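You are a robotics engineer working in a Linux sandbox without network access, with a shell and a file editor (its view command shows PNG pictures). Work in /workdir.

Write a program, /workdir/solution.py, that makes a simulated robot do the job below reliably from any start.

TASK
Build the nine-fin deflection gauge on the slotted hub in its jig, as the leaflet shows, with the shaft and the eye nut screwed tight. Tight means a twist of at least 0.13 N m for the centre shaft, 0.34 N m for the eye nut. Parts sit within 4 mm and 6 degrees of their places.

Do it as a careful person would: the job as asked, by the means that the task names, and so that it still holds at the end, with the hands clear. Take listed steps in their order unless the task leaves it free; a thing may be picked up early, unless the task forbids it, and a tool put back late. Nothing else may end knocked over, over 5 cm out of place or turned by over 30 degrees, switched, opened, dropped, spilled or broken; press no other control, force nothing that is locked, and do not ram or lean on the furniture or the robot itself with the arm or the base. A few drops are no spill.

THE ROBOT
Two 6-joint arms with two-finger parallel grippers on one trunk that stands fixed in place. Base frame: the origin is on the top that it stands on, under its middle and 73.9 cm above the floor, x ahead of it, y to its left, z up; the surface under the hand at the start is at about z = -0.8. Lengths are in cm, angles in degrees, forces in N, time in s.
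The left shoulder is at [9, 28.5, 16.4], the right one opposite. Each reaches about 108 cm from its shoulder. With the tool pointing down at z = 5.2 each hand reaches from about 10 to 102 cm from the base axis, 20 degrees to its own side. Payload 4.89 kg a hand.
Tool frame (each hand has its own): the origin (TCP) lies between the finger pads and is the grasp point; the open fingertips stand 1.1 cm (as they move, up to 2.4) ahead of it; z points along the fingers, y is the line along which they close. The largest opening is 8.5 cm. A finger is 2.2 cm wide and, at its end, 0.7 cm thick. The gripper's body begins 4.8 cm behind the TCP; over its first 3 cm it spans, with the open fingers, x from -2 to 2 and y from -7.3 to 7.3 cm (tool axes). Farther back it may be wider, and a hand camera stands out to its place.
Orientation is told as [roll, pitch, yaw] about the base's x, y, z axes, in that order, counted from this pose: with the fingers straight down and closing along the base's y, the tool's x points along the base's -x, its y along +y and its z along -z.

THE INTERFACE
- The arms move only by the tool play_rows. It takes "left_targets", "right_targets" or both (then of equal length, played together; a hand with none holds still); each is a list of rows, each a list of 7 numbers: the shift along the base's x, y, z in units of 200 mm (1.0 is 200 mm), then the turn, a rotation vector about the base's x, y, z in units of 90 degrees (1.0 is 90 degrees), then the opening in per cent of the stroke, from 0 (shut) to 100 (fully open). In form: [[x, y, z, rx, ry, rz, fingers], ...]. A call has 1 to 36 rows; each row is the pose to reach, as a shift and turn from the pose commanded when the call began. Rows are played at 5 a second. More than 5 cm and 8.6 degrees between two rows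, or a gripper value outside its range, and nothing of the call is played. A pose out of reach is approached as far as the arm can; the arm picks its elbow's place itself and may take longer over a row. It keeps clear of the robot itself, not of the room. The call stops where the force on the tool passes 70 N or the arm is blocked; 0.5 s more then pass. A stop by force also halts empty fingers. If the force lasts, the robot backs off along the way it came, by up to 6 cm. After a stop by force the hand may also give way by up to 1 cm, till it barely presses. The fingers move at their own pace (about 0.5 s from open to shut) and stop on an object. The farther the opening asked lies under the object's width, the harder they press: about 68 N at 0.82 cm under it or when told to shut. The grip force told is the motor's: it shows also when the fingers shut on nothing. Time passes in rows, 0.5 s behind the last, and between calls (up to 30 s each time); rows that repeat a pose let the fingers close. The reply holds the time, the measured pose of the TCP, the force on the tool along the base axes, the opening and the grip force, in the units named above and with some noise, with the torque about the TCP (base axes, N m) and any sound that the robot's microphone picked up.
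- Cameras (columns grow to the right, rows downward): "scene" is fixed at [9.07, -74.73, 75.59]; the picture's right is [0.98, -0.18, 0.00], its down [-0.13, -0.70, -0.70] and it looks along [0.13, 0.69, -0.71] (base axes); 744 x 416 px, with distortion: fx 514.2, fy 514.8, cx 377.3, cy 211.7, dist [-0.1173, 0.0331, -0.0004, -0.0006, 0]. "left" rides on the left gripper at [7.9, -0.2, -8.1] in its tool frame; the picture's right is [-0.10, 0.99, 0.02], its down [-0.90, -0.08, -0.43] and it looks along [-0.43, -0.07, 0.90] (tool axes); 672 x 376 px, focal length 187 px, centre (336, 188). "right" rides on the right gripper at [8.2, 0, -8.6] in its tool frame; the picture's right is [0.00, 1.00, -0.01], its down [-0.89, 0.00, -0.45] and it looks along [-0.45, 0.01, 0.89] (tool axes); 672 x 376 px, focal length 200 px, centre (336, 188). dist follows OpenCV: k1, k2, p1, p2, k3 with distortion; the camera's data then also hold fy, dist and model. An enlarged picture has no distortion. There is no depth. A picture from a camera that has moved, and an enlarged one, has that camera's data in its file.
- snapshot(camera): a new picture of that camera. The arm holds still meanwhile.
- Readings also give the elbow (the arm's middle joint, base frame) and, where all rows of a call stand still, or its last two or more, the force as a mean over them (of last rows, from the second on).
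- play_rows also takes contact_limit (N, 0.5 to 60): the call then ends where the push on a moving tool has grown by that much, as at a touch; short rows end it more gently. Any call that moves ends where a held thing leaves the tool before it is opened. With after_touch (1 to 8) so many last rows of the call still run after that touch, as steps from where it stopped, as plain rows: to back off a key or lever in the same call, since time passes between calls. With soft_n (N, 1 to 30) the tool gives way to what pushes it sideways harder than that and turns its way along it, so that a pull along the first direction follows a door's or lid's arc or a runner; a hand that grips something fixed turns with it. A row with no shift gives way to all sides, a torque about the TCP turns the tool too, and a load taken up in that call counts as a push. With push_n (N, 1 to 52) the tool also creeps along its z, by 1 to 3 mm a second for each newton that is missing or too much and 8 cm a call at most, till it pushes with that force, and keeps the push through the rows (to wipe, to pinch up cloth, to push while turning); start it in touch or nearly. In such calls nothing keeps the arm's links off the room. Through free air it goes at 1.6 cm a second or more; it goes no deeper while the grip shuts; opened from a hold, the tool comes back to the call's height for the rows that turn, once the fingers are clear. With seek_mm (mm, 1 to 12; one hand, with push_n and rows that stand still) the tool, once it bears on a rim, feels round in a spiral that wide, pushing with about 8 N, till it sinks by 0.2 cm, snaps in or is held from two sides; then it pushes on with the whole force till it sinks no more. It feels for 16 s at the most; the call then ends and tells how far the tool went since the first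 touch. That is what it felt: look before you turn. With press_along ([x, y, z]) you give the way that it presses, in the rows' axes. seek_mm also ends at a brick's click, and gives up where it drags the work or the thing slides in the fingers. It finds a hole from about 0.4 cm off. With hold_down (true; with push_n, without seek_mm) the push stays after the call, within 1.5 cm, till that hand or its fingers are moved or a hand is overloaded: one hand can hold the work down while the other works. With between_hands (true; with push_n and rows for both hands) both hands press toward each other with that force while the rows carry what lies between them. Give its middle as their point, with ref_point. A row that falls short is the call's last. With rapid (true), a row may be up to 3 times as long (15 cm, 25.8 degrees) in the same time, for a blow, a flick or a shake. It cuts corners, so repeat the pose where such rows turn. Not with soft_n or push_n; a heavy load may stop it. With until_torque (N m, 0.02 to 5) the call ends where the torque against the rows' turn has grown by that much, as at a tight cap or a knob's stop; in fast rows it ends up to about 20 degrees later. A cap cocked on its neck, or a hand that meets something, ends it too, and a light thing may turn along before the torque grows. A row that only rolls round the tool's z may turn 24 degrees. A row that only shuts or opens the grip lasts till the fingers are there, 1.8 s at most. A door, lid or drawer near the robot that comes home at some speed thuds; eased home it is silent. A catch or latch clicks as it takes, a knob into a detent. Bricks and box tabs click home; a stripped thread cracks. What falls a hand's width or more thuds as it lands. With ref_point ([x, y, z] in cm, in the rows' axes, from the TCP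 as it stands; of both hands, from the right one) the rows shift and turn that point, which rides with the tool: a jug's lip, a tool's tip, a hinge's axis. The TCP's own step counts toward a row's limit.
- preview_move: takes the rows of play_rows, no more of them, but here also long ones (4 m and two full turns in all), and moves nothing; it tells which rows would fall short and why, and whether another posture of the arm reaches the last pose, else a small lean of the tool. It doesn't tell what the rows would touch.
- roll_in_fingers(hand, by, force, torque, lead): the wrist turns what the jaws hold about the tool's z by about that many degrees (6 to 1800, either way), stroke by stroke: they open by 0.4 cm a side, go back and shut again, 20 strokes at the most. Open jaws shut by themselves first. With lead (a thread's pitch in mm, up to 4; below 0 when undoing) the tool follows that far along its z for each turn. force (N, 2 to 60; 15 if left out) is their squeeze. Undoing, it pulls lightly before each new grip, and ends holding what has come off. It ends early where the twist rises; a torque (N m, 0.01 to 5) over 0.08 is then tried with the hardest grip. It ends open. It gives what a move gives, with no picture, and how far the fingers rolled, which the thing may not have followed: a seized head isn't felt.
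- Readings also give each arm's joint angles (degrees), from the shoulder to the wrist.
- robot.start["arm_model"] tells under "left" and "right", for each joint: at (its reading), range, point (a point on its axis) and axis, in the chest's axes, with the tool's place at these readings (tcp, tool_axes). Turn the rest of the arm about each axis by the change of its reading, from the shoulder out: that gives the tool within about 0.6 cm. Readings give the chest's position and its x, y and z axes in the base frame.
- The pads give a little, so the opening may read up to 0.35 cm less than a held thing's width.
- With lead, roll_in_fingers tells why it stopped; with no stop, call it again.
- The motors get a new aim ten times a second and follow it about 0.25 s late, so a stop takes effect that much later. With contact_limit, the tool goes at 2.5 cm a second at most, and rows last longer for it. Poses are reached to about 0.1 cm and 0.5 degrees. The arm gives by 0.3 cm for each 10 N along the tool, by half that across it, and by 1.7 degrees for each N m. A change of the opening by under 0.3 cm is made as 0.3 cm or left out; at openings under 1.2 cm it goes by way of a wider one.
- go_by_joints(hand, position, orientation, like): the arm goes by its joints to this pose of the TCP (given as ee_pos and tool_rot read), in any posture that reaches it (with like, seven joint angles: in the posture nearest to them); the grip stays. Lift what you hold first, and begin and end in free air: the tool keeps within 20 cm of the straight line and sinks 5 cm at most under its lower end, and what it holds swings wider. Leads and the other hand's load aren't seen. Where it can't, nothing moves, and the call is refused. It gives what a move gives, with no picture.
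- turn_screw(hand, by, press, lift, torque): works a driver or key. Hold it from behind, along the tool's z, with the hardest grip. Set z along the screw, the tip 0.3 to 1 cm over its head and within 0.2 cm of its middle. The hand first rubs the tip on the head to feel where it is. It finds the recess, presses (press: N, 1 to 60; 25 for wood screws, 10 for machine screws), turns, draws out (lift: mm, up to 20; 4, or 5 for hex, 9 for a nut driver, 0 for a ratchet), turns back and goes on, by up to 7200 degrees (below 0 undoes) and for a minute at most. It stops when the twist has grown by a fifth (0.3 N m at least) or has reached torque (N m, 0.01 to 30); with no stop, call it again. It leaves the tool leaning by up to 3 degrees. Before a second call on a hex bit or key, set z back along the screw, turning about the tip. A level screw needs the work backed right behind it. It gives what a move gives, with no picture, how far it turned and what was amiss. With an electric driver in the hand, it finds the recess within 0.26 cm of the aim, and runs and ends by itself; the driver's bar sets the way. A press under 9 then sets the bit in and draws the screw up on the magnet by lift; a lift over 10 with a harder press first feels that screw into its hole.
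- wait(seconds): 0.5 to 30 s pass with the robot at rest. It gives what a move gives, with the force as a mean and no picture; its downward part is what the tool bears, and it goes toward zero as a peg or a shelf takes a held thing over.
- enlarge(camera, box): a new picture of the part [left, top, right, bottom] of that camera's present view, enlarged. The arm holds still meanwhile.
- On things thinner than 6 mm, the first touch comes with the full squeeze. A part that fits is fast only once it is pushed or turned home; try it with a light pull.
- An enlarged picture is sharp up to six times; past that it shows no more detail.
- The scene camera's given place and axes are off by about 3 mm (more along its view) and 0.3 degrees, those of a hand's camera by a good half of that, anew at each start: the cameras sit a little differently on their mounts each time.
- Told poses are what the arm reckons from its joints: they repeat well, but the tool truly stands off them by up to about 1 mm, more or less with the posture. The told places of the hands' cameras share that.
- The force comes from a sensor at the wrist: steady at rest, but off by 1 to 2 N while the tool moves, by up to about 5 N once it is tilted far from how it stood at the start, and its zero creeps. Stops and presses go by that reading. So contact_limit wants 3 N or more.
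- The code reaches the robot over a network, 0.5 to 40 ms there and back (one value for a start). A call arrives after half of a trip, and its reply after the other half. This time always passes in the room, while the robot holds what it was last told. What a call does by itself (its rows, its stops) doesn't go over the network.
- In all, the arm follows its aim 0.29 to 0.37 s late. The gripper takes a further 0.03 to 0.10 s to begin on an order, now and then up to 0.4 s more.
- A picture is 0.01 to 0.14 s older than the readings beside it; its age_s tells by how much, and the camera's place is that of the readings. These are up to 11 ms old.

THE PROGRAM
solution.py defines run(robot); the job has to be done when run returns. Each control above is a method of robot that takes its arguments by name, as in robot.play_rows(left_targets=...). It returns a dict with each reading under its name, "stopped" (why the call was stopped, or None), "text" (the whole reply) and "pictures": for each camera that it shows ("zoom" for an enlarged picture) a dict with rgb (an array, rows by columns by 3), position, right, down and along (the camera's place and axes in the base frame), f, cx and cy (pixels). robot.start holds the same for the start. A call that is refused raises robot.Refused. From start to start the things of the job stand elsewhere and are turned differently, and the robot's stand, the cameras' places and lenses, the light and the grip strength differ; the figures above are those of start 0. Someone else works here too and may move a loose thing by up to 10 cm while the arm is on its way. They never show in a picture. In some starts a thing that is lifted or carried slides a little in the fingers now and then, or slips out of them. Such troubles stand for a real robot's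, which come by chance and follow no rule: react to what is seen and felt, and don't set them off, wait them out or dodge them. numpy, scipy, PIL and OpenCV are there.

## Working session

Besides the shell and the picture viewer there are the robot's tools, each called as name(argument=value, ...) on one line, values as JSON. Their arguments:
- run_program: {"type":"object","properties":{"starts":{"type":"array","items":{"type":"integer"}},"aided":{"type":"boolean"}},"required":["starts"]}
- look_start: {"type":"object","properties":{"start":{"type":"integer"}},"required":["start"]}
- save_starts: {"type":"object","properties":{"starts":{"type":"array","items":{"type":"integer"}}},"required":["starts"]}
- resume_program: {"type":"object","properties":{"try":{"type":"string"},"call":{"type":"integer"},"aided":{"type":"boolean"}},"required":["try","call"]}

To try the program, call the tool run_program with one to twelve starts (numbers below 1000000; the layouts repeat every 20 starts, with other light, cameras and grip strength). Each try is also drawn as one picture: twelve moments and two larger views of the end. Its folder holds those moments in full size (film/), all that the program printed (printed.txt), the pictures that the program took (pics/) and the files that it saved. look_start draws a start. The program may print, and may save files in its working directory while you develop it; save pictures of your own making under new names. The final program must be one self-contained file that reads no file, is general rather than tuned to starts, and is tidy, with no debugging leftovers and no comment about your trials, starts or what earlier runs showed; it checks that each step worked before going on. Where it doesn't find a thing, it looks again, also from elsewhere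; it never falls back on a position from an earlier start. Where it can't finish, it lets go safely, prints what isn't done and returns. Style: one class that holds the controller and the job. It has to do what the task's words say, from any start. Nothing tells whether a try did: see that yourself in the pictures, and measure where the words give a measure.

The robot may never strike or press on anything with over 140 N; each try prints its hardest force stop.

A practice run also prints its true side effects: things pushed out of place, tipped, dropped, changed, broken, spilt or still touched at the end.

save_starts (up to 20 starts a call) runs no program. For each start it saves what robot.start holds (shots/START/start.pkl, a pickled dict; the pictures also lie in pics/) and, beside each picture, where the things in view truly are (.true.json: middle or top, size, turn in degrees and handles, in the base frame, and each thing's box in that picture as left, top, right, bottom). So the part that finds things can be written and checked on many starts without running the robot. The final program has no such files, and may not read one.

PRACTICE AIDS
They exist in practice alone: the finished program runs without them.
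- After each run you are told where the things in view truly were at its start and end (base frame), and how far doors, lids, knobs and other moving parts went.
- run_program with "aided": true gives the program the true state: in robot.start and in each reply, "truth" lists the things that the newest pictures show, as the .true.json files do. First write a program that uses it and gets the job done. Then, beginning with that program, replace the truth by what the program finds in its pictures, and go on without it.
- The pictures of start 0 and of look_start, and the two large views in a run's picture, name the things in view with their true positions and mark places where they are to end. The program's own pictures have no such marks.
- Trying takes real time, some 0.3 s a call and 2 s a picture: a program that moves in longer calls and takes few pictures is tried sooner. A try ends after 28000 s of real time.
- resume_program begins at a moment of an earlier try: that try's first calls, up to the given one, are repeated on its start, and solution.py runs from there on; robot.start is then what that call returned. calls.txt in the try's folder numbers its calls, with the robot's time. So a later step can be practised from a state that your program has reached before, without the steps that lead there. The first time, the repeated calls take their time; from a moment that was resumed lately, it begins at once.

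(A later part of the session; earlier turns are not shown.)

```bash
cd /workdir && sed -n 1,400p dev/p5.py
```

```text
# ---------------------------------------------------------------- the controller and the job

PARKED = np.array([0., 10, 72, 0, 0, 0])
SURVEY = ((0, 22), (0, 34), (25, 44), (42, 52), (62, 40), (25, 26))
CALIBRATION = ((-135, 20, 0), (-45, 20, 0), (45, 20, 0), (135, 20, 0), (90, 38, 0), (90, 27, 22), (-90, 27, 22), (-90, 38, 0))
# how much of the shift and of the wrist's turn is done at a route's middle corner, and how far that bulges out
DETOURS = ((.5, .5, 0), (0, 1, 0), (1, 0, 0), (.5, .5, 10), (.5, .5, -10))
COLLISION = 4
NO_BALLS = np.zeros((0, 4))
SHAFT_TORQUE, NUT_TORQUE, THREAD_LEAD, THREAD_TRAVEL = .25, .5, .15, .6
ATTEMPTS = 10


class GaugeBuilder:
    """A step that fails raises RuntimeError and is tried again; LookupError ends the job."""

    def __init__(self, robot):
        self.robot, self.now = robot, dict(robot.start)
        self.opening = dict.fromkeys(HANDS, STROKE)
        self.load, self.gripped = dict.fromkeys(HANDS), dict.fromkeys(HANDS)
        self.snags = {hand: [] for hand in HANDS}
        self.error = {hand: np.zeros(9) for hand in HANDS}
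        self.camera = {}
        for hand in HANDS:
            p, R = self.pose(hand)
            camera = self.camera[hand] = view_of(robot.start['pictures'][hand], hand, R)
            camera.eye, camera.axes = (camera.eye - p) @ R, R.T @ camera.axes
        self.bench, self.size = -.5, np.ones(3)
        self.built, self.loose, self.fixtures, self.phantoms = [], [], [], []
        self.overviews, self.tried_grasps = [], []
        self.room = room_map([], self.bench, [])
        self.origin = self.missed_at = None

    # ------------------------------------------------------------ readings and plain moves

    def call(self, control, **arguments):
        reply = getattr(self.robot, control)(**arguments)
        self.now.update(reply)
        for hand in HANDS:
            if self.load[hand] and self.width(hand) < .55 * self.gripped[hand]:
                self.missed_at, self.load[hand] = self.pose(hand)[0], None
                raise RuntimeError('it slipped out of the fingers')
        return reply

    def pose(self, hand):
        R = Rotation.from_euler('xyz', self.now[hand + '_tool_rot'], degrees=True).as_matrix() @ FINGERS_DOWN
        return self.now[hand + '_ee_pos'] + self.error[hand][6:], R

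    def posture(self, hand):
        return posture(hand, *self.pose(hand))

    def width(self, hand):
        return self.now[hand + '_grip_width']

    def held(self, hand):
        (p, R), load = self.pose(hand), self.load[hand]
        return thing(load.kind, p + R @ load.p, R @ load.R, load.size)

    def force_at_rest(self, hand):
        return np.array(self.call('wait', seconds=.5)[hand + '_contact_force'])

    def play(self, hand, places, turns, **options):
        """Moves the tool through these poses; tells why it stopped short, if it did."""
        while len(places):
            p, R = self.pose(hand)
            swings = turn_of(turns[:36] @ R.T)
            count = np.r_[norm(swings) > 150, True].argmax()
            rows = np.c_[(places[:count] - p) / 20, swings[:count] / 90, np.full(count, 100 * self.opening[hand] / STROKE)]
            if stopped := self.call('play_rows', **{hand + '_targets': rows.tolist()}, **options)['stopped']:
                return stopped
            if norm(self.pose(hand)[0] - places[count - 1]) > .7:
                raise RuntimeError("the arm didn't get there")
            places, turns = places[count:], turns[count:]
        return None

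    def glide(self, hand, p, R=None, pace=ROW_SHIFT, **options):
        """A straight move."""
        start, axes = self.pose(hand)
        swing = np.zeros(3) if R is None else turn_of(R @ axes.T)
        count = int(max(norm(p - start) / pace, norm(swing) / ROW_TURN)) + 1
        share = np.arange(1, count + 1) / count
        return self.play(hand, start + np.outer(share, p - start), turn(swing, share) @ axes, **options)

    def shift(self, hand, step, **options):
        return self.glide(hand, self.pose(hand)[0] + step, **options)

    def roll(self, hand, angle, sink=0., about=None, **options):
        """Turns the tool clockwise about an upright axis, by default its own."""
        p, R = self.pose(hand)
        about, count = p if about is None else about, int(abs(angle) / ROW_TURN) + 1
        share = np.arange(1, count + 1) / count
        swings = turn(UP, -share * angle)
        return self.play(hand, about + swings @ (p - about) - np.outer(share, sink * UP), swings @ R, **options)

    def grip(self, hand, opening):
        self.opening[hand] = min(opening, STROKE)
        self.shift(hand, 0.)

    # ------------------------------------------------------------ keeping clear

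    def crowding(self, hand, q, opening, load=NO_BALLS, spare=None, beside=None, finger_room=.5):
        """For rows of postures, how near the arm comes to anything: 0 is well clear, 1 about touching."""
        arm, load = arm_balls(hand, q, opening, load)
        if beside is None:
            beside = arm_balls(OTHER[hand], PARKED[None], STROKE)[0][0]
        balls = np.concatenate([arm, load], 1)
        gap = thing_gaps(balls, [part for part in self.built + self.loose + self.fixtures if part is not spare])
        above = balls[..., 2] - balls[..., 3] - self.bench
        above[FINGERS] += 1
        gap = np.minimum(np.minimum(gap, above), gaps(balls, beside) - 2)
        gap[LOWER_ARM] = np.minimum(gap[LOWER_ARM], gaps(arm[LOWER_ARM], STAND))
        gap[:, :arm.shape[1]] = np.minimum(gap[:, :arm.shape[1]], gaps(arm, MAST) - 1)
        own = norm(arm[HAND][:, :, None, :3] - arm[TRUNK][:, None, :, :3]) - arm[TRUNK][:, None, :, 3]
        gap[HAND] = np.minimum(gap[HAND], own.min(2) - arm[HAND][..., 3] - 2.5)
        wanted = np.full(gap.shape, 2.)
        wanted[FINGERS] = finger_room
        known = np.clip(1 - gap / wanted, 0, 1) ** 2 + 6 * np.maximum(-gap, 0)
        unknown = np.maximum(2.5 - room_gaps(self.room, balls), 0) ** 1.5 / 8
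        beyond = (overreach(q) > .01) | (np.hypot(*wrist_in_plane(q)) < 15.8) | (abs(q[:, 5]) > 171) | (abs(q[:, 4]) > 62)
        snagged = sum(2 * np.exp(-norm((q - snag) / (12, 6, 6, 20, 20, 60)) ** 2) for snag in self.snags[hand])
        return known.max(1) + unknown.max(1) + snagged + 50 * beyond

    def approach_cost(self, hand, p, R, opening, rises=(0, 4, 9, 15), **options):
        """For each pose, the crowding on coming straight down to it."""
        q = posture(hand, p, R)[:, None] + np.outer(rises, (0, 0, 1, 0, 0, 0))
        return self.crowding(hand, q.reshape(-1, 6), opening, **options).reshape(len(p), -1).max(1)

    def arm(self, hand):
        return arm_balls(hand, self.posture(hand)[None], self.width(hand))[0][0]

    def route(self, hand, goal):
        """Rows of postures to the goal: up, across and down, as low and as straight as is clear."""
        start = self.posture(hand)
        load = load_balls(self.load[hand], 2.) if self.load[hand] else NO_BALLS
        crowding = partial(self.crowding, hand, opening=max(self.width(hand), self.opening[hand]),
                           beside=self.arm(OTHER[hand]))
        given, options = crowding(np.array([start, goal])).max(), []
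        lowest = min((max if self.load[hand] else min)(start[2], goal[2]), 45)
        for (shifted, turned, bulge), height in product(DETOURS, np.arange(lowest, 60, 2.5)):
            ends = np.array([start, goal])
            ends[:, 2] = np.maximum(ends[:, 2], height)
            corner = ends[0] + np.repeat([shifted, turned], 3) * (ends[1] - ends[0]) + (0, bulge, 0, 0, 0, 0)
            straight = (shifted, turned, bulge) == DETOURS[0]
            across = through(hand, *ends) if straight else through(hand, ends[0], corner, ends[1])
            up, down = through(hand, start, ends[0]), through(hand, ends[1], goal)
            worst = max(crowding(across, load=load, finger_room=2).max(), crowding(np.r_[up, down]).max() - given)
            options.append((worst + height / 200 + .15 * (not straight), np.r_[up, across, down]))
            if worst < .01:
                break
        cost, q = min(options, key=lambda option: option[0])
        if cost > COLLISION + given:
            raise RuntimeError('there is no clear way')
        return q

    def travel(self, hand, goal):
        """Goes to a posture, feeling its way where the room isn't known to be clear.

        Where the arm is held up, it backs off, and the spot is shunned from then on.
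        """
        q, load = self.route(hand, goal), self.load[hand]
        doubtful = ndimage.binary_dilation(room_gaps(self.room, arm_balls(hand, q, self.width(hand))[0][HAND]).min(1) < 0)
        try:
            for slowly, rows in groupby(range(len(q)), doubtful.item):
                if self.play(hand, *poses(hand, q[list(rows)]), **({'contact_limit': 12} if slowly else {})):
                    raise RuntimeError('the arm was stopped on its way')
        except (RuntimeError, self.robot.Refused):
            if self.load[hand] is load:
                row = norm(q - self.posture(hand)).argmin()
                self.snags[hand].append(q[min(row + 1, len(q) - 1)])
                self.glide(hand, *(path[max(row - 1, 0)] for path in poses(hand, q)), pace=1)
            raise

    def go(self, hand, p, R):
        self.travel(hand, posture(hand, p, R))

    def parked(self, hand):
        return abs(self.posture(hand) - PARKED).max() < 2

    def park(self, hand):
        if not self.parked(hand):
            self.travel(hand, PARKED)

    def make_ready(self):
        """Lifts both hands, brings a backward-reaching arm round, and parks them."""
        for hand in HANDS:
            self.shift(hand, max(43 - self.pose(hand)[0][2], 0) * UP)
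        for hand in sorted(HANDS, key=lambda hand: self.posture(hand)[0] * INWARD[hand]):
            first = self.now[hand + '_joint angles'][0]
            q = np.array([[first * INWARD[hand], 12, 60, 0, 0, 0]])
            if abs(wrap(q[0, 0] - self.posture(hand)[0])) > 10:
                lean, bend = arm_angles(q)[:, 0].tolist()
                self.call('go_by_joints', hand=hand, position=poses(hand, q)[0][0].tolist(),
                          orientation=[0, 0, first * INWARD[hand]], like=[first, lean, 0, bend, lean + bend, 90, 0])
            self.park(hand)

    # ------------------------------------------------------------ looking

    def picture(self, hand, box=None):
        if box is None:
            picture = self.call('snapshot', camera=hand)['pictures'][hand]
        else:
            picture = self.call('enlarge', camera=hand, box=[float(edge) for edge in box])['pictures']['zoom']
        view = view_of(picture, hand, self.pose(hand)[1])
        remount(view, self.error[hand])
        balls = np.concatenate([self.arm('left'), self.arm('right'), STAND])
        view.blind = balls[norm(balls[:, :3] - view.eye) > balls[:, 3] + 1]
        view.unblocked = unblocked(view)
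        return view

    def zoom(self, hand, points, margin):
        """An enlarged picture that shows these points and this much round them."""
        camera, (p, R) = self.camera[hand], self.pose(hand)
        points, full = (points - p) @ R, np.array(camera.rgb.shape[1::-1])
        pixels, spare = project(camera, points), margin * camera.f / norm(points - camera.eye)[:, None]
        low, high = (pixels - spare).min(0), (pixels + spare).max(0)
        half = full / 2 * np.clip(((high - low) / full).max(), 1 / 6, 1 / 1.5)
        centre = np.clip((low + high) / 2, half, full - half)
        return self.picture(hand, np.r_[centre - half, centre + half])

    def look_at(self, hand, part, margin=2.):
        return self.zoom(hand, at(part, DRAWINGS[part.kind].box), margin)

    def overview(self, hand):
        view = self.picture(hand)
        view.wood = bare_wood(view, self.bench)
        self.overviews.append(view)

    def map_room(self):
        self.room = room_map(self.overviews, self.bench, self.built + self.loose + self.fixtures)

    def survey(self, yaw=0.):
        """Views of the whole bench from high above."""
        views, self.overviews = [], []
        for hand in HANDS:
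            self.park(OTHER[hand])
            self.opening[hand] = STROKE
            for azimuth, stretch in SURVEY:
                self.travel(hand, np.array([azimuth * INWARD[hand], stretch, 40, 0, 0, (yaw - azimuth) * INWARD[hand]]))
                self.overview(hand)
                views += [self.picture(hand, (207, top, 465, top + 144)) for top in (0, 90, 170)[:2 + (stretch > 30)]]
        return views

    def stand_off(self, hand, point, sights, nearest=14., spare=None):
        """Brings the camera where it sees the point from another side than along these sight lines."""
        self.park(OTHER[hand])
        now, options = self.posture(hand), []
        R = np.array([downward(yaw, tilt) for yaw in np.arange(0., 360, 30) for tilt in (0., 14.)])
        for distance in nearest + np.array([0, 7, 14, 22]):
            p = point - distance * R[:, :, 2]
            q, line = posture(hand, p, R), self.camera[hand].eye - distance * UP
            beam = np.c_[distance * UP + np.outer(np.arange(5, 20, 2), unit(line)), np.zeros(8)]
            cost = (2 * self.crowding(hand, q, STROKE, finger_room=2) + distance / 80 + abs(q[:, 5] - now[5]) / 900
                    + np.minimum(self.crowding(hand, q, STROKE, beam, spare), 1) / 2)
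            for sight in sights:
                cost += np.exp(-(norm(R @ unit(line) - unit(sight)) / .4) ** 2)
            options.append((cost.min(), q[cost.argmin()]))
        self.opening[hand] = STROKE
        self.travel(hand, min(options, key=lambda option: option[0])[1])

    def calibrate(self, hand, hub):
        """Learns how this hand's camera sits from all-round views of the hub; gives the hub and the views."""
        self.park(OTHER[hand])
        azimuth, views = posture(hand, hub.p, FINGERS_DOWN)[0], []
        for yaw, distance, tilt in CALIBRATION:
            R = downward(azimuth + yaw, tilt)
            q = posture(hand, hub.p - distance * R[:, 2], R)
            if self.crowding(hand, q[None], STROKE)[0] < 1:
                self.travel(hand, q)
                views.append(self.zoom(hand, hub.p[None], 7))
        self.error[hand], hub = calibration(views, hub, self.error[hand])
        return hub, views

    def find_hub(self):
        """Finds the hub, and by it the cameras' errors, the bench's height and the parts' size."""
        for yaw in (0., 70., -50.):
            views = self.survey(yaw)
            self.map_room()
            for guess in hub_candidates(views)[:1]:
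                guesses = [thing('hub', guess.p, guess.R, (wide, wide, 1)) for wide in np.arange(.8, 1.12, .03)]
                hub = search(guesses, nearest_pieces(views, guess, 2, 3), lattice(1.4, .2), .2)
                try:
                    (right, close), (left, _) = (self.calibrate(hand, hub) for hand in HANDS[::-1])
                except RuntimeError:
                    continue
                hub = thing('hub', (left.p + right.p) / 2, right.R, (left.size + right.size) / 2)
                hub.size[2] = (right.p[2] - bench_height(close, right.p - HUB_HEIGHT * UP, 1.6)) / HUB_HEIGHT
                self.error['left'][6:], self.error['right'][6:] = hub.p - left.p, hub.p - right.p
                self.built, self.size, self.bench = [hub], hub.size, hub.p[2] - HUB_HEIGHT * hub.size[2]
                for view in views + self.overviews:
                    remount(view, self.error[view.hand])
                return views
        raise LookupError("the slotted hub isn't to be seen")

    def lacking(self, kind):
        return ORDER.count(kind) - sum(part.kind == kind for part in self.built + self.loose)

    def take_stock(self, views, least=.7):
        """Looks in these views for every part whose place isn't known."""
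        for kind in ('cap', 'collar', 'washer', 'shaft', 'fin', 'nut'):
            if self.lacking(kind):
                batches = sightings(views, kind, self.size, self.bench, self.built + self.loose, self.free_seats(kind))
                for part in likeliest(batches, self.lacking(kind), self.phantoms, least):
                    self.loose.append(part)
                    if kind == 'fin' and upright(part) and part.p[2] < self.bench + RACK_HEIGHT / 2:
                        self.fixtures.append(thing('rack', part.p, frame(UP, part.R[:, 0]), part.size))

    def nearer_hand(self, point):
        return min(HANDS, key=lambda hand: abs(norm((point - SHOULDER[hand]) * LEVEL) - 42))

    def look_round(self, place):
        """Views of the bench round a place, from all sides."""
        point, views = place * LEVEL + (self.bench + 4) * UP, []
        hand = self.nearer_hand(point)
        for _ in range(ALL_ROUND):
            self.stand_off(hand, point, [view.eye - point for view in views], 32)
            views.append(self.zoom(hand, point[None], 19))
        return views

    def locate(self, kind):
        """The part of this kind to take next; looks again, and from elsewhere, if none is known."""
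        if self.missed_at is not None:
            place, self.missed_at = self.missed_at, None
            self.take_stock(self.look_round(place), .92)
        for yaw in (0., 70., -50., None):
            if parts := [part for part in self.loose if part.kind == kind]:
                return min(parts, key=self.precedence)
            if yaw is None:
                raise LookupError(f"the {PARTS[kind].name} isn't to be seen")
            self.take_stock(self.survey(yaw))
            self.map_room()

    def precedence(self, part):
        """A fallen part goes first where the fingers get at it freely, and otherwise last."""
        tries = len(self.tries_at(part))
        if part.kind == 'fin' and not upright(part):
            tries += -1.5 if any(way.crowding < 1.3 for way in self.grasps_in_reach(part)) else 5
        return tries, norm(part.p - self.built[0].p)

    def tries_at(self, part):
        return [way for way in self.tried_grasps if way.part.kind == part.kind and norm(middle_of(way.part) - middle_of(part)) < 2]

    def give_up(self, part, why):
        """Stops believing in a part, so that it is looked for anew."""
        self.loose = [other for other in self.loose if other is not part]
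        self.phantoms.append(part)
        raise RuntimeError(why)

    def examine(self, part, views, reach):
        """Measures a loose part anew, and gives it up if the newest view doesn't show it there."""
        loose = [other for other in self.loose if other is not part]
        seen, score = measure(part, views, self.built + loose, reach)
        latest = likeness(seen, cut(views[-1:], seen, .5), lattice(.2, .1), self.built + loose).max()
        if score < .8 * beyond_doubt(seen) or latest < .5 * score:
            self.missed_at = part.p
            self.give_up(part, "it isn't where it seemed to be")
        self.loose = loose + [seen]
        return seen

    # ------------------------------------------------------------ handling

    def free_seats(self, kind):
        hub = self.built[0]
        seats = [thing(kind, hub.p + R @ (PARTS[kind].seat * hub.size), R, hub.size)
                 for R in turn(UP, np.arange(9) * 40.) @ hub.R]
        return [seat for seat in seats if not any(part.kind == kind and norm(part.p - seat.p) < .7 for part in self.built)]

    def best_seat(self, hand, load):
        """The cost and the place of the best seat; slots that are awkward for the other hand go first."""
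        seats = self.free_seats(load.kind)
        p, R = map(np.array, zip(*(carrying(load, seat) for seat in seats)))
        cost = self.approach_cost(hand, p, R, STANDING[load.kind][2], rises=(1, 4, 8), finger_room=.2)
        if load.kind == 'fin':
            cost += [COLLISION * overlaps(seat, self.loose) for seat in seats] - abs(posture(OTHER[hand], p, R)[:, 5]) / 2000
        else:
            cost += abs(posture(hand, p, R)[:, 5] - (90 if load.kind == 'nut' else .5 * self.posture(hand)[5])) / 500
        return cost.min(), seats[cost.argmin()]

    def grasps_in_reach(self, part):
        for hand in HANDS:
            for opening, (*ways,) in groupby(grasps(part, self.bench), lambda way: way.opening):
                p, R = np.array([way.p for way in ways]), np.array([way.R for way in ways])
                for way, q, crowding in zip(ways, posture(hand, p, R), self.approach_cost(hand, p, R, opening, spare=part)):
                    way.hand, way.crowding = hand, crowding
                    way.cost += crowding + abs(q[5]) / 1500 + (q[1] / 110) ** 2
                    if crowding < COLLISION:
                        yield way

    def plan_grasp(self, part):
        """The hand and the grasp that keep clearest of everything and differ from those that failed."""
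        ways, resting = list(self.grasps_in_reach(part)), {hand: self.parked(hand) for hand in HANDS}
        if not ways:
            self.give_up(part, 'neither hand can get at it')
        for way in ways:
            way.cost += .1 * resting[way.hand] + sum(.3 + 2 * np.exp(-difference(old, way) ** 2)
                                                     for old in self.tries_at(part) if old.hand == way.hand)
            if part.kind == 'fin' and not lies(part):
                way.cost += self.best_seat(way.hand, in_tool(part, way.p, way.R))[0]
        return min(ways, key=lambda way: way.cost)

    def shut_on(self, hand, part, width):
```

```bash
cd /workdir && sed -n 400,750p dev/p5.py
```

```text
    def shut_on(self, hand, part, width):
        """Shuts the fingers and gives the part as they hold it, if they stop at its width."""
        load = in_tool(part, *self.pose(hand))
        self.grip(hand, 0)
        if not max(width - .45, .2) < self.width(hand) < width + .3:
            self.grip(hand, max(width, self.width(hand)) + 1.5)
            raise RuntimeError("the fingers didn't close on it")
        self.gripped[hand] = self.width(hand)
        return load

    def descend(self, way):
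        """Brings the open fingers down round the part; at a low part, till they touch what it lies on."""
        hand, growth = way.hand, fingertip(way.width) - fingertip(way.opening)
        self.glide(hand, way.hover - 1.5 * way.back, way.R, pace=1)
        if flat(way.part) or lies(way.part):
            self.glide(hand, way.p + way.back, way.R, pace=.35, contact_limit=5)
            short = self.lower(hand, way.p - growth * way.back, self.force_at_rest(hand), 4, way.back)
            self.shift(hand, (max(growth, -short * (not lies(way.part))) - .03) * way.back)
        else:
            touched = self.glide(hand, way.p, way.R, pace=.35, contact_limit=5)
            short = (self.pose(hand)[0] - way.p) @ way.back
            if touched:
                self.shift(hand, (.3 + growth) * way.back)
        if short > (.5 if way.part.kind in THREADED and lies(way.part) else .35):
            raise RuntimeError('the fingers met something beside it')

    def draw_out(self, hand, back):
        """Raises a part that was lying, first moving it out from under whatever overhangs it."""
        self.shift(hand, 1.2 * back, pace=.4, contact_limit=12)
        (p, R), steps = self.pose(hand), lattice(7.5, 1.5)
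        paths = np.array([steps / 3, steps / 1.5] + [steps + rise * UP for rise in (0, 1.5, 3, 4.5, 6, 8, 11, 15)])
        q = posture(hand, (p + paths).reshape(-1, 3), R)
        cost = self.crowding(hand, q, self.width(hand), load_balls(self.load[hand], 0)).reshape(len(paths), -1)
        for step in (steps[(cost.max(0) + cost.mean(0) + norm(steps) / 20).argmin()], 2.5 * UP):
            self.shift(hand, step, pace=.5, contact_limit=12)

    def pick(self, part):
        """Looks at the part from several sides, takes it and lifts it; gives the hand that has it."""
        if len(tries := self.tries_at(part)) % 4 == 3:
            self.tried_grasps.append(tries[-1])
            self.give_up(part, "it can't be taken from there")
        way, views = self.plan_grasp(part), []
        hand, point = way.hand, middle_of(part) * LEVEL + top_of(part) * UP
        for _ in range(1 + lies(part)):
            sights = [way.R @ (self.camera[hand].eye - 8 * UP)] + [view.eye - point for view in views]
            self.stand_off(hand, point, sights, spare=part)
            views.append(self.look_at(hand, part))
        part = self.examine(part, views, 1.2)
        plan = self.plan_grasp(part)
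        hand = plan.hand
        self.tried_grasps.append(plan)
        self.park(OTHER[hand])
        self.opening[hand] = plan.opening
        self.go(hand, plan.hover, plan.R)
        part = self.examine(part, views + [self.look_at(hand, part, 1.)], .36)
        way = min(grasps(part, self.bench), key=lambda way: difference(way, plan) + way.cost / 100)
        way.hand = hand
        self.descend(way)
        self.load[hand], self.origin = self.shut_on(hand, way.part, way.width), way.part
        self.loose = [other for other in self.loose if other is not part]
        if lies(part):
            self.draw_out(hand, way.back)
        else:
            self.shift(hand, 3.5 * way.back, pace=1)
        return hand

    def plan_meeting(self, giver):
        """The giver's posture at which the other hand can best take its load by the top, and that hand's turn."""
        taker, load, options = OTHER[giver], self.load[giver], []
        spot = free_spot(load)
        for x, y, z, rise, swing in product((24, 33, 42), (-12, 0, 12), (30, 38), (25, 40, 55), (-25, 0, 25)):
            axis = unit(heading(90. * INWARD[giver] + swing) + np.tan(np.radians(rise)) * UP)
            R = frame(axis, -UP) @ frame(load.R[:, 2], UP).T
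            p = (x, y, z) - R @ at(load, spot[0])
            part = thing(load.kind, p + R @ load.p, R @ load.R, load.size)
            ahead = np.cross(axis, UP) if load.kind == 'shaft' else part.R[:, 0]
            for side in (1, -1):
                way = holding(part, spot, frame(-axis, side * ahead), axis)
                cost = z / 100 + .3 * (norm((p - self.built[0].p) * LEVEL) < 11) + .3 * (side < 0 and load.kind == 'fin')
                options.append((cost, posture(giver, p, R), posture(giver, p - 8 * R[:, 2], R),
                                posture(taker, way.p, way.R), posture(taker, way.hover, way.R)))
        cost, *postures = map(np.array, zip(*options))
        for hand, q, balls in zip((giver, giver, taker, taker), postures, (load_balls(load, 0), *[NO_BALLS] * 3)):
            cost += self.crowding(hand, q, 6, balls, beside=np.array([[0, 0, 999, 0]])) + ((q[:, 3:] / (110, 80, 300)) ** 4).sum(1)
        return postures[0][cost.argmin()], poses(taker, postures[2][cost.argmin()][None])[1][0]

    def hand_over(self, giver):
        """Passes a part that was taken lying to the other hand, which takes it by its top."""
        taker, (meeting, axes) = OTHER[giver], self.plan_meeting(giver)
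        self.travel(giver, meeting)
        spot, part = free_spot(self.load[giver]), self.held(giver)
        views = [self.look_at(giver, part, 1.3)]
        part = sighted(part, views, self.pose(giver)[1], [.2, .05, .05, 2, 2, 6])
        way = holding(part, spot, axes, -axes[:, 2])
        self.opening[taker] = way.opening + .6
        self.go(taker, way.hover, axes)
        part = sighted(part, views + [self.look_at(taker, part, 1.8)], axes, [.2, .2, .1, 2, 1, 3])
        ahead = axes[:, 0] if part.kind == 'shaft' else part.R[:, 0] * np.sign(part.R[:, 0] @ axes[:, 0])
        way = holding(part, spot, frame(-part.R[:, 2], ahead), part.R[:, 2])
        self.glide(taker, way.hover - way.back, way.R)
        if self.glide(taker, way.p, way.R, pace=.4, contact_limit=5):
            raise RuntimeError('the hands met')
        load = self.shut_on(taker, part, way.width)
        self.load[giver], self.load[taker] = None, load
        self.grip(giver, self.width(giver) + 2)
        self.shift(giver, -8 * self.pose(giver)[1][:, 2], pace=2)
        self.park(giver)
        return taker

    def realign(self, hand, seat):
        """Measures the hub, which has some play in its jig, and moves what is built and the seat with it."""
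        mark = next((part for part in self.built if part.kind == 'cap'), self.built[0])
        others = [part for part in self.built if part is not mark] + [self.held(hand)]
        pieces = cut([self.look_at(hand, mark, .5)], mark, .5)
        start = search([moved(mark, R=turn(UP, yaw)) for yaw in ((-3., 0., 3.) if mark.kind == 'hub' else (0.,))],
                       pieces, lattice(.4, .08), .08, others)
        seen = fit(start, pieces, [.3, .3, 0, 0, 0, 3 * (mark.kind == 'hub')], .2, others)
        if likeness(seen, pieces, others=others)[0] < .35:
            return seat
        R = seen.R @ mark.R.T
        *self.built, seat = (thing(part.kind, seen.p + R @ (part.p - mark.p), R @ part.R, part.size)
                             for part in self.built + [seat])
        return seat

    def lower(self, hand, goal, free, limit=7, back=UP):
        """Goes down till the load bears; tells how far short of the goal that is."""
        self.shift(hand, ((goal - self.pose(hand)[0]) @ back - .45) * back, pace=.28, contact_limit=limit)
        push = self.force_at_rest(hand) - free
        self.shift(hand, np.clip(push * (.015, .015, .03), -.3, .6))
        return (self.pose(hand)[0] - goal) @ back

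    def insert(self, hand, seat, depth):
        """Lowers the held part into its seat, feeling round for it if it stops high.

        As the part may have slid in the fingers, the rim's height is then felt beside the seat.
        """
        p, R = carrying(self.load[hand], seat)
        free, rim, lift = self.force_at_rest(hand), depth, min(depth, TAB_HEIGHT * self.size[2]) + .3
        for offset in (0, .7 * seat.R[:, 1], *sorted(lattice(.45, .2), key=norm)):
            self.glide(hand, (p + offset) * LEVEL + self.pose(hand)[0][2] * UP, R)
            short = self.lower(hand, p, free)
            if short < .25:
                return
            if short < rim - min(.45, depth / 2):
                self.lower(hand, p, free, 12)
                return
            self.shift(hand, lift * UP, pace=1)
            rim, lift = short, .25
        raise RuntimeError("it doesn't go into its seat")

    def place(self, hand, seat):
        """Sets the held part on the gauge and starts it on its thread, if it has one; gives its true seat."""
        p, R = carrying(self.load[hand], seat)
        depth = PARTS[seat.kind].depth * self.size[2]
        self.go(hand, p + (depth + (3.5 if seat.kind in LYING else 1.8)) * UP, R)
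        if seat.kind != 'cap':
            seat = self.realign(hand, seat)
        self.insert(hand, seat, depth)
        if seat.kind in THREADED:
            self.roll(hand, 60, .08, seat.p, until_torque=.15)
            seat.R = frame(UP, self.held(hand).R[:, 0])
        return seat

    def release(self, hand, spread):
        """Opens the fingers by this much and lifts them off the part."""
        top = top_of(self.held(hand)) if self.load[hand] else self.pose(hand)[0][2] + 4
        self.load[hand] = None
        self.grip(hand, self.width(hand) + spread)
        self.shift(hand, max(top + 4.5 - self.pose(hand)[0][2], 3) * UP, pace=1.5)

    def reach_over(self, spot, opening):
        """Brings the lower hand down, open, over the part that was fitted last."""
        part, hand = self.built[-1], min(HANDS, key=lambda hand: self.pose(hand)[0][2])
        way = min((holding(part, spot, frame(-UP, side * part.R[:, 0]), UP) for side in (1, -1)),
                  key=lambda way: abs(posture(hand, way.p, way.R)[5] - 20))
        self.opening[hand] = opening
        self.go(hand, way.hover, way.R)
        if self.glide(hand, way.p, way.R, pace=.4, contact_limit=6) and self.pose(hand)[0][2] > way.p[2] + .4:
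            raise RuntimeError('the fingers met something beside it')
        return hand, way

    def twist(self, hand):
        return self.call('wait', seconds=.5)[hand + '_torque'][2]

    def nip_up(self, hand, slack):
        """Turns on in small steps; tells whether the twist at rest came up to the nut's torque."""
        for _ in range(24):
            self.roll(hand, 1.5)
            if self.twist(hand) - slack > NUT_TORQUE:
                return True
        return False

    def sits(self, hand, seat):
        """Whether pictures show the part on its seat; one that they show off it counts as loose."""
        point, views = middle_of(seat) * LEVEL + top_of(seat) * UP, []
        sights = [self.pose(hand)[1] @ (self.camera[hand].eye - 14 * UP)]
        for _ in range(3):
            self.stand_off(hand, point, sights + [view.eye - point for view in views])
            views.append(self.look_at(hand, seat, 1.5))
            seen, score = seen_on(seat, views, [part for part in self.built if part is not seat])
            off, plain = middle_of(seen) - middle_of(seat), score > .42
            if plain and norm(off * LEVEL) < .45 and -.9 < off[2] < .6:
                return True
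        self.loose += [seen] if plain else []
        return False

    def let_go(self):
        """Frees both hands: an empty one backs off, and a held part goes back where it came from."""
        for hand in sorted(HANDS, key=lambda hand: bool(self.load[hand])):
            p, R = self.pose(hand)
            if self.load[hand]:
                home, load = self.origin, self.load[hand]
                if lies(home) and load.R[2, 2] < -.8:
                    home = self.standing_room(hand, load)
                self.park(OTHER[hand])
                p, R = carrying(load, home)
                self.go(hand, p + 6 * UP, R)
                self.glide(hand, p + 5.5 * UP, R)
                self.lower(hand, p, self.force_at_rest(hand))
                self.release(hand, 1.2)
                self.loose.append(home)
            elif p[2] < 45:
                if not self.opening[hand]:
                    self.grip(hand, self.width(hand) + .8)
                if self.crowding(hand, posture(hand, p - 6 * R[:, 2], R)[None], self.width(hand))[0] < COLLISION:
                    self.shift(hand, -6 * R[:, 2], pace=1.5)

    def standing_room(self, hand, load):
        """Where a part that is held by its top can be stood: a fin in an empty slot of a rack."""
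        if load.kind == 'fin':
            homes = [thing('fin', rack.p, rack.R, rack.size) for rack in self.fixtures if rack.kind == 'rack']
        else:
            homes = [thing(load.kind, middle_of(self.origin) * LEVEL + self.bench * UP, R, load.size)
                     for R in turn(UP, np.arange(12) * 30.)]
        p, R = map(np.array, zip(*(carrying(load, home) for home in homes)))
        return homes[self.approach_cost(hand, p, R, STANDING[load.kind][2]).argmin()]

    # ------------------------------------------------------------ the job

    def fetch(self, kind):
        """Gets one part into a hand that holds it by its top; gives that hand."""
        hand = self.pick(self.locate(kind))
        return self.hand_over(hand) if lies(self.origin) else hand

    def mount(self, kind):
        """Fetches one part and fits it; one that slips out over its seat may have fallen into it."""
        hand = self.fetch(kind)
        seat = self.best_seat(hand, self.load[hand])[1]
        try:
            seat = self.place(hand, seat)
        except RuntimeError:
            if self.load[hand] or norm((self.missed_at - middle_of(seat)) * LEVEL) > 4:
                raise
        self.missed_at = seat.p
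        self.release(hand, .75 if kind == 'fin' else 1.6)
        if not self.sits(hand, seat):
            raise RuntimeError("it isn't on its seat")
        self.built.append(seat)
        self.phantoms, self.missed_at = [], None

    def tighten_shaft(self):
        """Takes the shaft by its thick part and rolls it down its thread until it is tight."""
        hand, _ = self.reach_over(((0, 0, SHAFT_HEIGHT), 6.5, 2.55), 4.5)
        for _ in range(4):
            reply = self.call('roll_in_fingers', hand=hand, by=1800, force=20, torque=SHAFT_TORQUE, lead=10 * THREAD_LEAD)
            if 'rose to the torque asked' in str(reply['stopped']):
                return self.finish_screw(hand)
        raise RuntimeError("it doesn't come tight")

    def tighten_nut(self):
        """Turns the nut down half a turn at a time, and the last of the way in small steps."""
        nut, (hand, way) = self.built[-1], self.reach_over(STANDING['nut'], 6.2)
        for _ in range(16):
            free, slack = self.force_at_rest(hand), self.now[hand + '_torque'][2]
            self.shut_on(hand, nut, way.width)
            self.shift(hand, np.clip(.012 * (self.force_at_rest(hand) - free) * LEVEL, -.2, .2))
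            stroke = self.posture(hand)[5] + 90
            try:
                if self.roll(hand, stroke, stroke / 360 * THREAD_LEAD, until_torque=.15) and self.nip_up(hand, slack):
                    break
            finally:
                nut.R = frame(UP, self.pose(hand)[1][:, 0])
            self.grip(hand, 6.2)
            if self.posture(hand)[5] < -15:
                self.roll(hand, -180)
        else:
            raise RuntimeError("it doesn't come tight")
        self.finish_screw(hand)

    def finish_screw(self, hand):
        self.release(hand, 1.6)
        self.built[-1] = moved(self.built[-1], -THREAD_TRAVEL * self.size[2] * UP)
        if not self.sits(hand, self.built[-1]):
            raise LookupError(f"the {PARTS[self.built.pop().kind].name} is tight but not down on its seat")

    def persevere(self, name, step, *arguments):
        for _ in range(ATTEMPTS):
            try:
                return step(*arguments)
            except (RuntimeError, self.robot.Refused) as trouble:
                print(f'{name}: {trouble}')
                self.free_hands()
        raise LookupError(f'the {name} failed {ATTEMPTS} times')

    def free_hands(self):
        for _ in range(3):
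            try:
                return self.let_go()
            except (RuntimeError, self.robot.Refused) as trouble:
                print(f'letting go: {trouble}')
        raise LookupError("a hand can't be freed")

    def prepare(self):
        self.make_ready()
        views = self.find_hub()
        self.fixtures = find_fixtures(views, self.built[0], self.bench)
        self.take_stock(views)
        if fins := [part for part in self.loose if part.kind == 'fin' and not lies(part)]:
            tall = stature(views, fins, self.bench)
            for part in self.built + self.loose + self.fixtures:
                part.size[2] = self.size[2] = tall
        self.map_room()

    def run(self):
        left = list(ORDER)
        try:
            self.persevere('first look', self.prepare)
            for kind in ORDER:
                self.persevere(PARTS[kind].name, self.mount, kind)
                if kind in THREADED:
                    self.persevere(PARTS[kind].name, self.tighten_shaft if kind == 'shaft' else self.tighten_nut)
                left.remove(kind)
            print('The gauge is built, with the shaft and the eye nut tight.')
        except LookupError as trouble:
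            print(f'Stopped: {trouble}. Not fitted:', ', '.join(f'{left.count(kind)} {PARTS[kind].name}' for kind in dict.fromkeys(left)))
            with suppress(LookupError):
                self.free_hands()
        for hand in HANDS:
            with suppress(RuntimeError, self.robot.Refused):
                self.park(hand)


def run(robot):
    GaugeBuilder(robot).run()
```

```bash
cd /workdir && cat tmp/rv.py; cat tmp/t50.py; cat dev/build.sh; cat dev/dbg.py; ls runs | tail -70 | tr '\n' ' '; df -h /workdir | tail -1
```

```text
__name__='x'; exec(open('/workdir/tmp/t21.py').read()); exec(open('/workdir/tmp/t22.py').read().split('\n',1)[1])
import re,json
def pic(d,call,k):
    d='/workdir/runs/'+d; calls=[int(l.split()[0]) for l in open(d+'/calls.txt') if 'enlarge' in l or 'snapshot' in l]
    files=sorted((f for f in glob.glob(d+'/pics/*.json') if '/000_' not in f),key=lambda f:int(os.path.basename(f).split('_')[0]))
    f=files[calls.index(call)]; q=json.load(open(f)); q['rgb']=cv2.imread(f[:-4]+'png')[:,:,::-1].copy()
    v=view_of(q,'left',AXES); v.unblocked=unblocked(v); return v
def states(d): return sorted(int(f[-8:-4]) for f in glob.glob(f'/workdir/runs/{d}/state*.pkl'))
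def pic2(d,c,k,hand=None):
    v=pic(d,c,None)
    if hand is None: hand=min(HANDS,key=lambda h:abs(np.log(v.f/k.camera[h].f)*0)+norm((v.told_axes@k.camera[h].axes.T)[:,2]+UP))
    cam=k.camera[hand]; v.tool=v.told_axes@cam.axes.T; v.hand=hand; v.tcp=v.told_eye-v.tool@cam.eye+k.error[hand][6:]; remount(v,k.error[hand]); return v
__name__='x'; exec(open('/workdir/tmp/rv.py').read())
vs,ov,s=stock('runs/027_start170/stock0097.pkl'); print(s.bench,s.size,[(f.kind,f.p) for f in s.fixtures])
g=thing('washer',(53.1,-2.5,s.bench),AXES,s.size); pc=nearest_pieces(vs,g,4); print(len(pc))
p=fit(g,nearest_pieces(vs,g,.5),[.5,.5,.2,0,0,0],.3); print(p.p,likeness(p,nearest_pieces(vs,g,.5)),[round(likeness(p,[v])[0],2) for v in pc])
save('a.png',grid([overlay([p],v,330,dots=False) for v in pc],4,1))
#!/bin/bash
# build.sh -> final; build.sh dbg [try call [steps]] -> debug build
cd /workdir
python - "$@" <<'P'
import sys,os
s='\n\n\n'.join(open(f'dev/p{i}.py').read().rstrip() for i in range(1,6))+'\n'
a=sys.argv[1:]
if a: s+=open('dev/dbg.py').read()+'RESUME=%r\nSTEPS=%s\n'%((a[1],int(a[2])) if a[1:] else None,a[3] if a[3:] else 99)
if a: s+='DROPS=%r\nSEED=%s\n'%(os.environ.get('DROPS','').split(),os.environ.get('SEED',0))
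open('solution.py','w').write(s); compile(s,'s','exec')
P

import sys, time, pickle, os, traceback, json
np.set_printoptions(precision=2,suppress=True,linewidth=200)
LOG=open("log.txt","w"); ME=[None]
def print(*a): LOG.write("%6.1f #%d "%(ME[0].now['t'],ME[0].n)+" ".join(map(str,a))+"\n"); LOG.flush()
NAMES={'cap':'nose cap','shaft':'centre shaft','washer':'brass washer','collar':'red collar','nut':'eye nut','fin':'gauge fin','hub':'slotted hub'}
def off(part):
    T=[t for t in ME[0].now.get('truth') or [] if t['name']==NAMES[part.kind]]; m=middle_of(part)
    s='%s at %s tilt %.1f yaw %.0f'%(part.kind,m,np.degrees(np.arccos(np.clip(part.R[2,2],-1,1))),bearing(part.R[:,2 if lies(part) else 0]))
    if T: t=min(T,key=lambda t:norm(m-t['centre'])); s+=' | off %s tilt %s yaw %s'%(m-t['centre'],t.get('tilt'),t.get('yaw'))
    return s
def draw(tag,part,pieces,others=()):
    ims=[]
    for v in pieces[-4:]:
        k=360/max(v.rgb.shape[:2]); im=cv2.resize(v.rgb,None,fx=k,fy=k,interpolation=cv2.INTER_CUBIC); im=np.clip(im*min(2.2,220/np.percentile(im,98)),0,255).astype(np.uint8)
        for u in (project(v,seen_edges(part,v,others)[0])+.5)*k-.5: cv2.circle(im,(int(round(u[0]*16)),int(round(u[1]*16))),9,(0,255,0),-1,cv2.LINE_AA,4)
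        ims.append(np.pad(im,((0,362-im.shape[0]),(0,2),(0,0))))
    if ims: cv2.imwrite('o%04d_%s_%s.jpg'%(ME[0].n,tag,part.kind),np.hstack(ims)[:,:,::-1])
_fit,_like,_measure,_detect=fit,likeness,measure,likeliest; LAST=[None]
def likeness(part,pieces,shifts=np.zeros((1,3)),others=(),step=0.):
    r=_like(part,pieces,shifts,others,step); LAST[0]=(part,pieces,others,r.max()); return r
def measure(part,views,others,reach):
    r,s=_measure(part,views,others,reach); print('  measure %.2f'%s,off(r)); draw('m',r,cut(views,r,.5),others); return r,s
def likeliest(batches,count,*a):
    S=[]
    def spy():
        for b in batches: b=list(b); S.extend(b); yield b
    r=_detect(spy(),count,*a); print(' detect',S and S[0][0].kind,count,'->',len(r),'best left %.2f'%max([s for p,s in S if not overlaps(p,r)]+[0]))
    for p in r: print('    %.2f'%[s for q,s in S if q is p][0],off(p))
    return r
def last(tag):
    p,pc,o,s=LAST[0]; print('  %s %.2f'%(tag,s),off(p)); draw(tag,p,pc,o)
_sighted=sighted
def sighted(*a): r=_sighted(*a); last('sight'); return r
class Dbg(GaugeBuilder):
    n=0
    def call(s,control,**a):
        s.n+=1
        if a.get('contact_limit')==12 and len(a.get('left_targets') or a['right_targets'])>0 and sys._getframe(2).f_code.co_name=='travel': print('  slowly',len(a.get('left_targets') or a['right_targets']))
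        try: return GaugeBuilder.call(s,control,**a)
        finally:
            ex=[l[:130] for l in s.now['text'].split('\n') if not l.startswith(('left_','right_','chest','t:','left joints','right joints','taken','stops so far')) and 'as much as was asked' not in l and 'of its own' not in l]
            if ex: print('   >',control,ex)
    def place(s,hand,seat):
        k=s.load[hand].kind; s.rng=getattr(s,'rng',None) or np.random.default_rng(int(abs(s.bench)*1e6)+SEED)
        s.done=getattr(s,'done',[])
        if s.done.count(k)<DROPS.count(k) and (k!='fin' or s.rng.random()<.12*DROPS.count(k)+.1 or len(s.built)==10):
            s.done.append(k); load=s.load[hand]; depth=PARTS[k].depth*s.size[2]; p,R=carrying(load,seat)
            q=s.route(hand,posture(hand,p+(depth+(3.5 if k in LYING else 1.8))*UP,R)); i=s.rng.integers(len(q)); j=max(i-6,0)
            if j: s.play(hand,*poses(hand,q[:j]))
            P,Rs=poses(hand,q[j:i+3]); p0,R0=s.pose(hand); w=s.width(hand)+.7
            rows=np.c_[(P-p0)/20,turn_of(Rs@R0.T)/90,np.where(np.arange(len(P))>=i-j,100*w/STROKE,0)]
            s.load[hand]=None; s.opening[hand]=w; s.call('play_rows',**{hand+'_targets':rows.tolist()}); s.missed_at=s.pose(hand)[0]
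            print('DROP',k); raise RuntimeError('forced %s row %d/%d at %s'%(k,i,len(q),s.missed_at))
        return GaugeBuilder.place(s,hand,seat)
    def look_round(s,place):
        r=GaugeBuilder.look_round(s,place); print('   truth',[(t['name'],t['centre'],t.get('tilt')) for t in s.now.get('truth') or [] if t['name']==NAMES[s.kind] and (s.kind!='fin' or t.get('tilt',0)>3)]); return r
    def mount(s,kind):
        s.kind=kind
        pickle.dump({k:v for k,v in vars(s).items() if k not in('robot','now','overviews','room')},open('state%04d.pkl'%s.n,'wb'))
        print('MOUNT',kind,len(s.built),'cpu %.0f'%time.process_time()); GaugeBuilder.mount(s,kind)
    def map_room(s):
        GaugeBuilder.map_room(s); np.savez_compressed('room.npz',floor=s.room.floor,distance=s.room.distance.astype(np.float16))
    def take_stock(s,views,*a):
        def pack(v): d=dict(vars(v)); d['rgb']=cv2.imencode('.png',v.rgb)[1]; d.pop('unblocked'); d.pop('wood',0); return d
        pickle.dump(([pack(v) for v in views],[pack(v) for v in s.overviews] if len(views)>9 else [],{k:getattr(s,k) for k in('built','loose','fixtures','phantoms','size','bench')}),open('stock%04d.pkl'%s.n,'wb'))
        print('stock size',s.size,'bench %.2f'%s.bench,off(s.built[0]),'arm',s.error['left'][6:]); GaugeBuilder.take_stock(s,views,*a)
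    def prepare(s): GaugeBuilder.prepare(s); print('  fixtures',[(f.kind,f.p.round(1).tolist(),round(bearing(f.R[:,0]))) for f in s.fixtures if f.kind!='rack'])
    def plan_grasp(s,part):
        w=GaugeBuilder.plan_grasp(s,part); print('  plan',w.hand,'cost %.2f'%w.cost,posture(w.hand,w.p,w.R).round(),'cam %.1f'%(w.R[:,0]@part.R[:,2 if lies(part) else 0])); return w
    def plan_meeting(s,g): r=GaugeBuilder.plan_meeting(s,g); print('  meeting',r[0]); return r
    def realign(s,hand,seat): r=GaugeBuilder.realign(s,hand,seat); last('realign'); print('   moved',r.p-seat.p,'q',s.posture(hand).round(),'held',off(s.held(hand))); return r
    def shut_on(s,hand,part,width):
        try: return GaugeBuilder.shut_on(s,hand,part,width)
        finally: print('  shut %.2f of %.2f'%(s.width(hand),width),s.now[hand+'_contact_force'],s.now[hand+'_grasp_force'])
    def lower(s,hand,z,free,*a): r=GaugeBuilder.lower(s,hand,z,free,*a); print('  lower short %.2f'%r,'push',s.f-free); return r
    def force_at_rest(s,hand): s.g=getattr(s,'f',0); s.f=GaugeBuilder.force_at_rest(s,hand); return s.f
    def twist(s,hand): r=GaugeBuilder.twist(s,hand); print('  twist',r,'spin %.0f z %.2f'%tuple(s.posture(hand)[[5,2]]),s.now[hand+'_contact_force']); return r
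    def sits(s,hand,seat): r=GaugeBuilder.sits(s,hand,seat); last('sits'); print('   sits',r,middle_of(LAST[0][0])-middle_of(seat)); return r
def run(robot):
    b=ME[0]=Dbg(robot)
    try:
        if RESUME and robot.start['t']>1:
            d,n=RESUME; vars(b).update(pickle.load(open('/workdir/runs/%s/state%04d.pkl'%(d,n),'rb'))); z=np.load('/workdir/runs/%s/room.npz'%d); b.room=Record(floor=z['floor'],distance=z['distance'].astype(np.float32))
            for kind in ORDER[len(b.built)-1:][:STEPS]: b.persevere(PARTS[kind].name,b.mount,kind); kind in('shaft','nut') and b.persevere(kind,getattr(b,'tighten_'+kind))
        else: b.run()
    except Exception: print(traceback.format_exc())
    print('END cpu %.0f'%time.process_time())
019_start111 019_start113 019_start114 019_start115 019_start116 019_start117 019_start118 019_start119 020_start120 020_start121 020_start122 020_start123 020_start124 020_start126 020_start127 020_start128 021_start127 022_start120 022_start121 022_start123 022_start129 022_start130 022_start132 022_start135 022_start137 023_start300 023_start301 023_start302 023_start303 023_start304 023_start305 023_start306 023_start307 023_start308 023_start309 024_start301 024_start303 024_start305 025_start141 025_start142 025_start144 025_start145 025_start147 025_start148 025_start150 025_start152 025_start154 025_start156 025_start158 025_start159 026_start160 026_start161 026_start163 026_start165 026_start166 026_start168 026_start171 026_start173 026_start175 026_start177 027_start162 027_start164 027_start167 027_start169 027_start170 027_start172 027_start174 027_start176 027_start178 027_start179 /dev/vda        252G   14G   68G  17% /
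```

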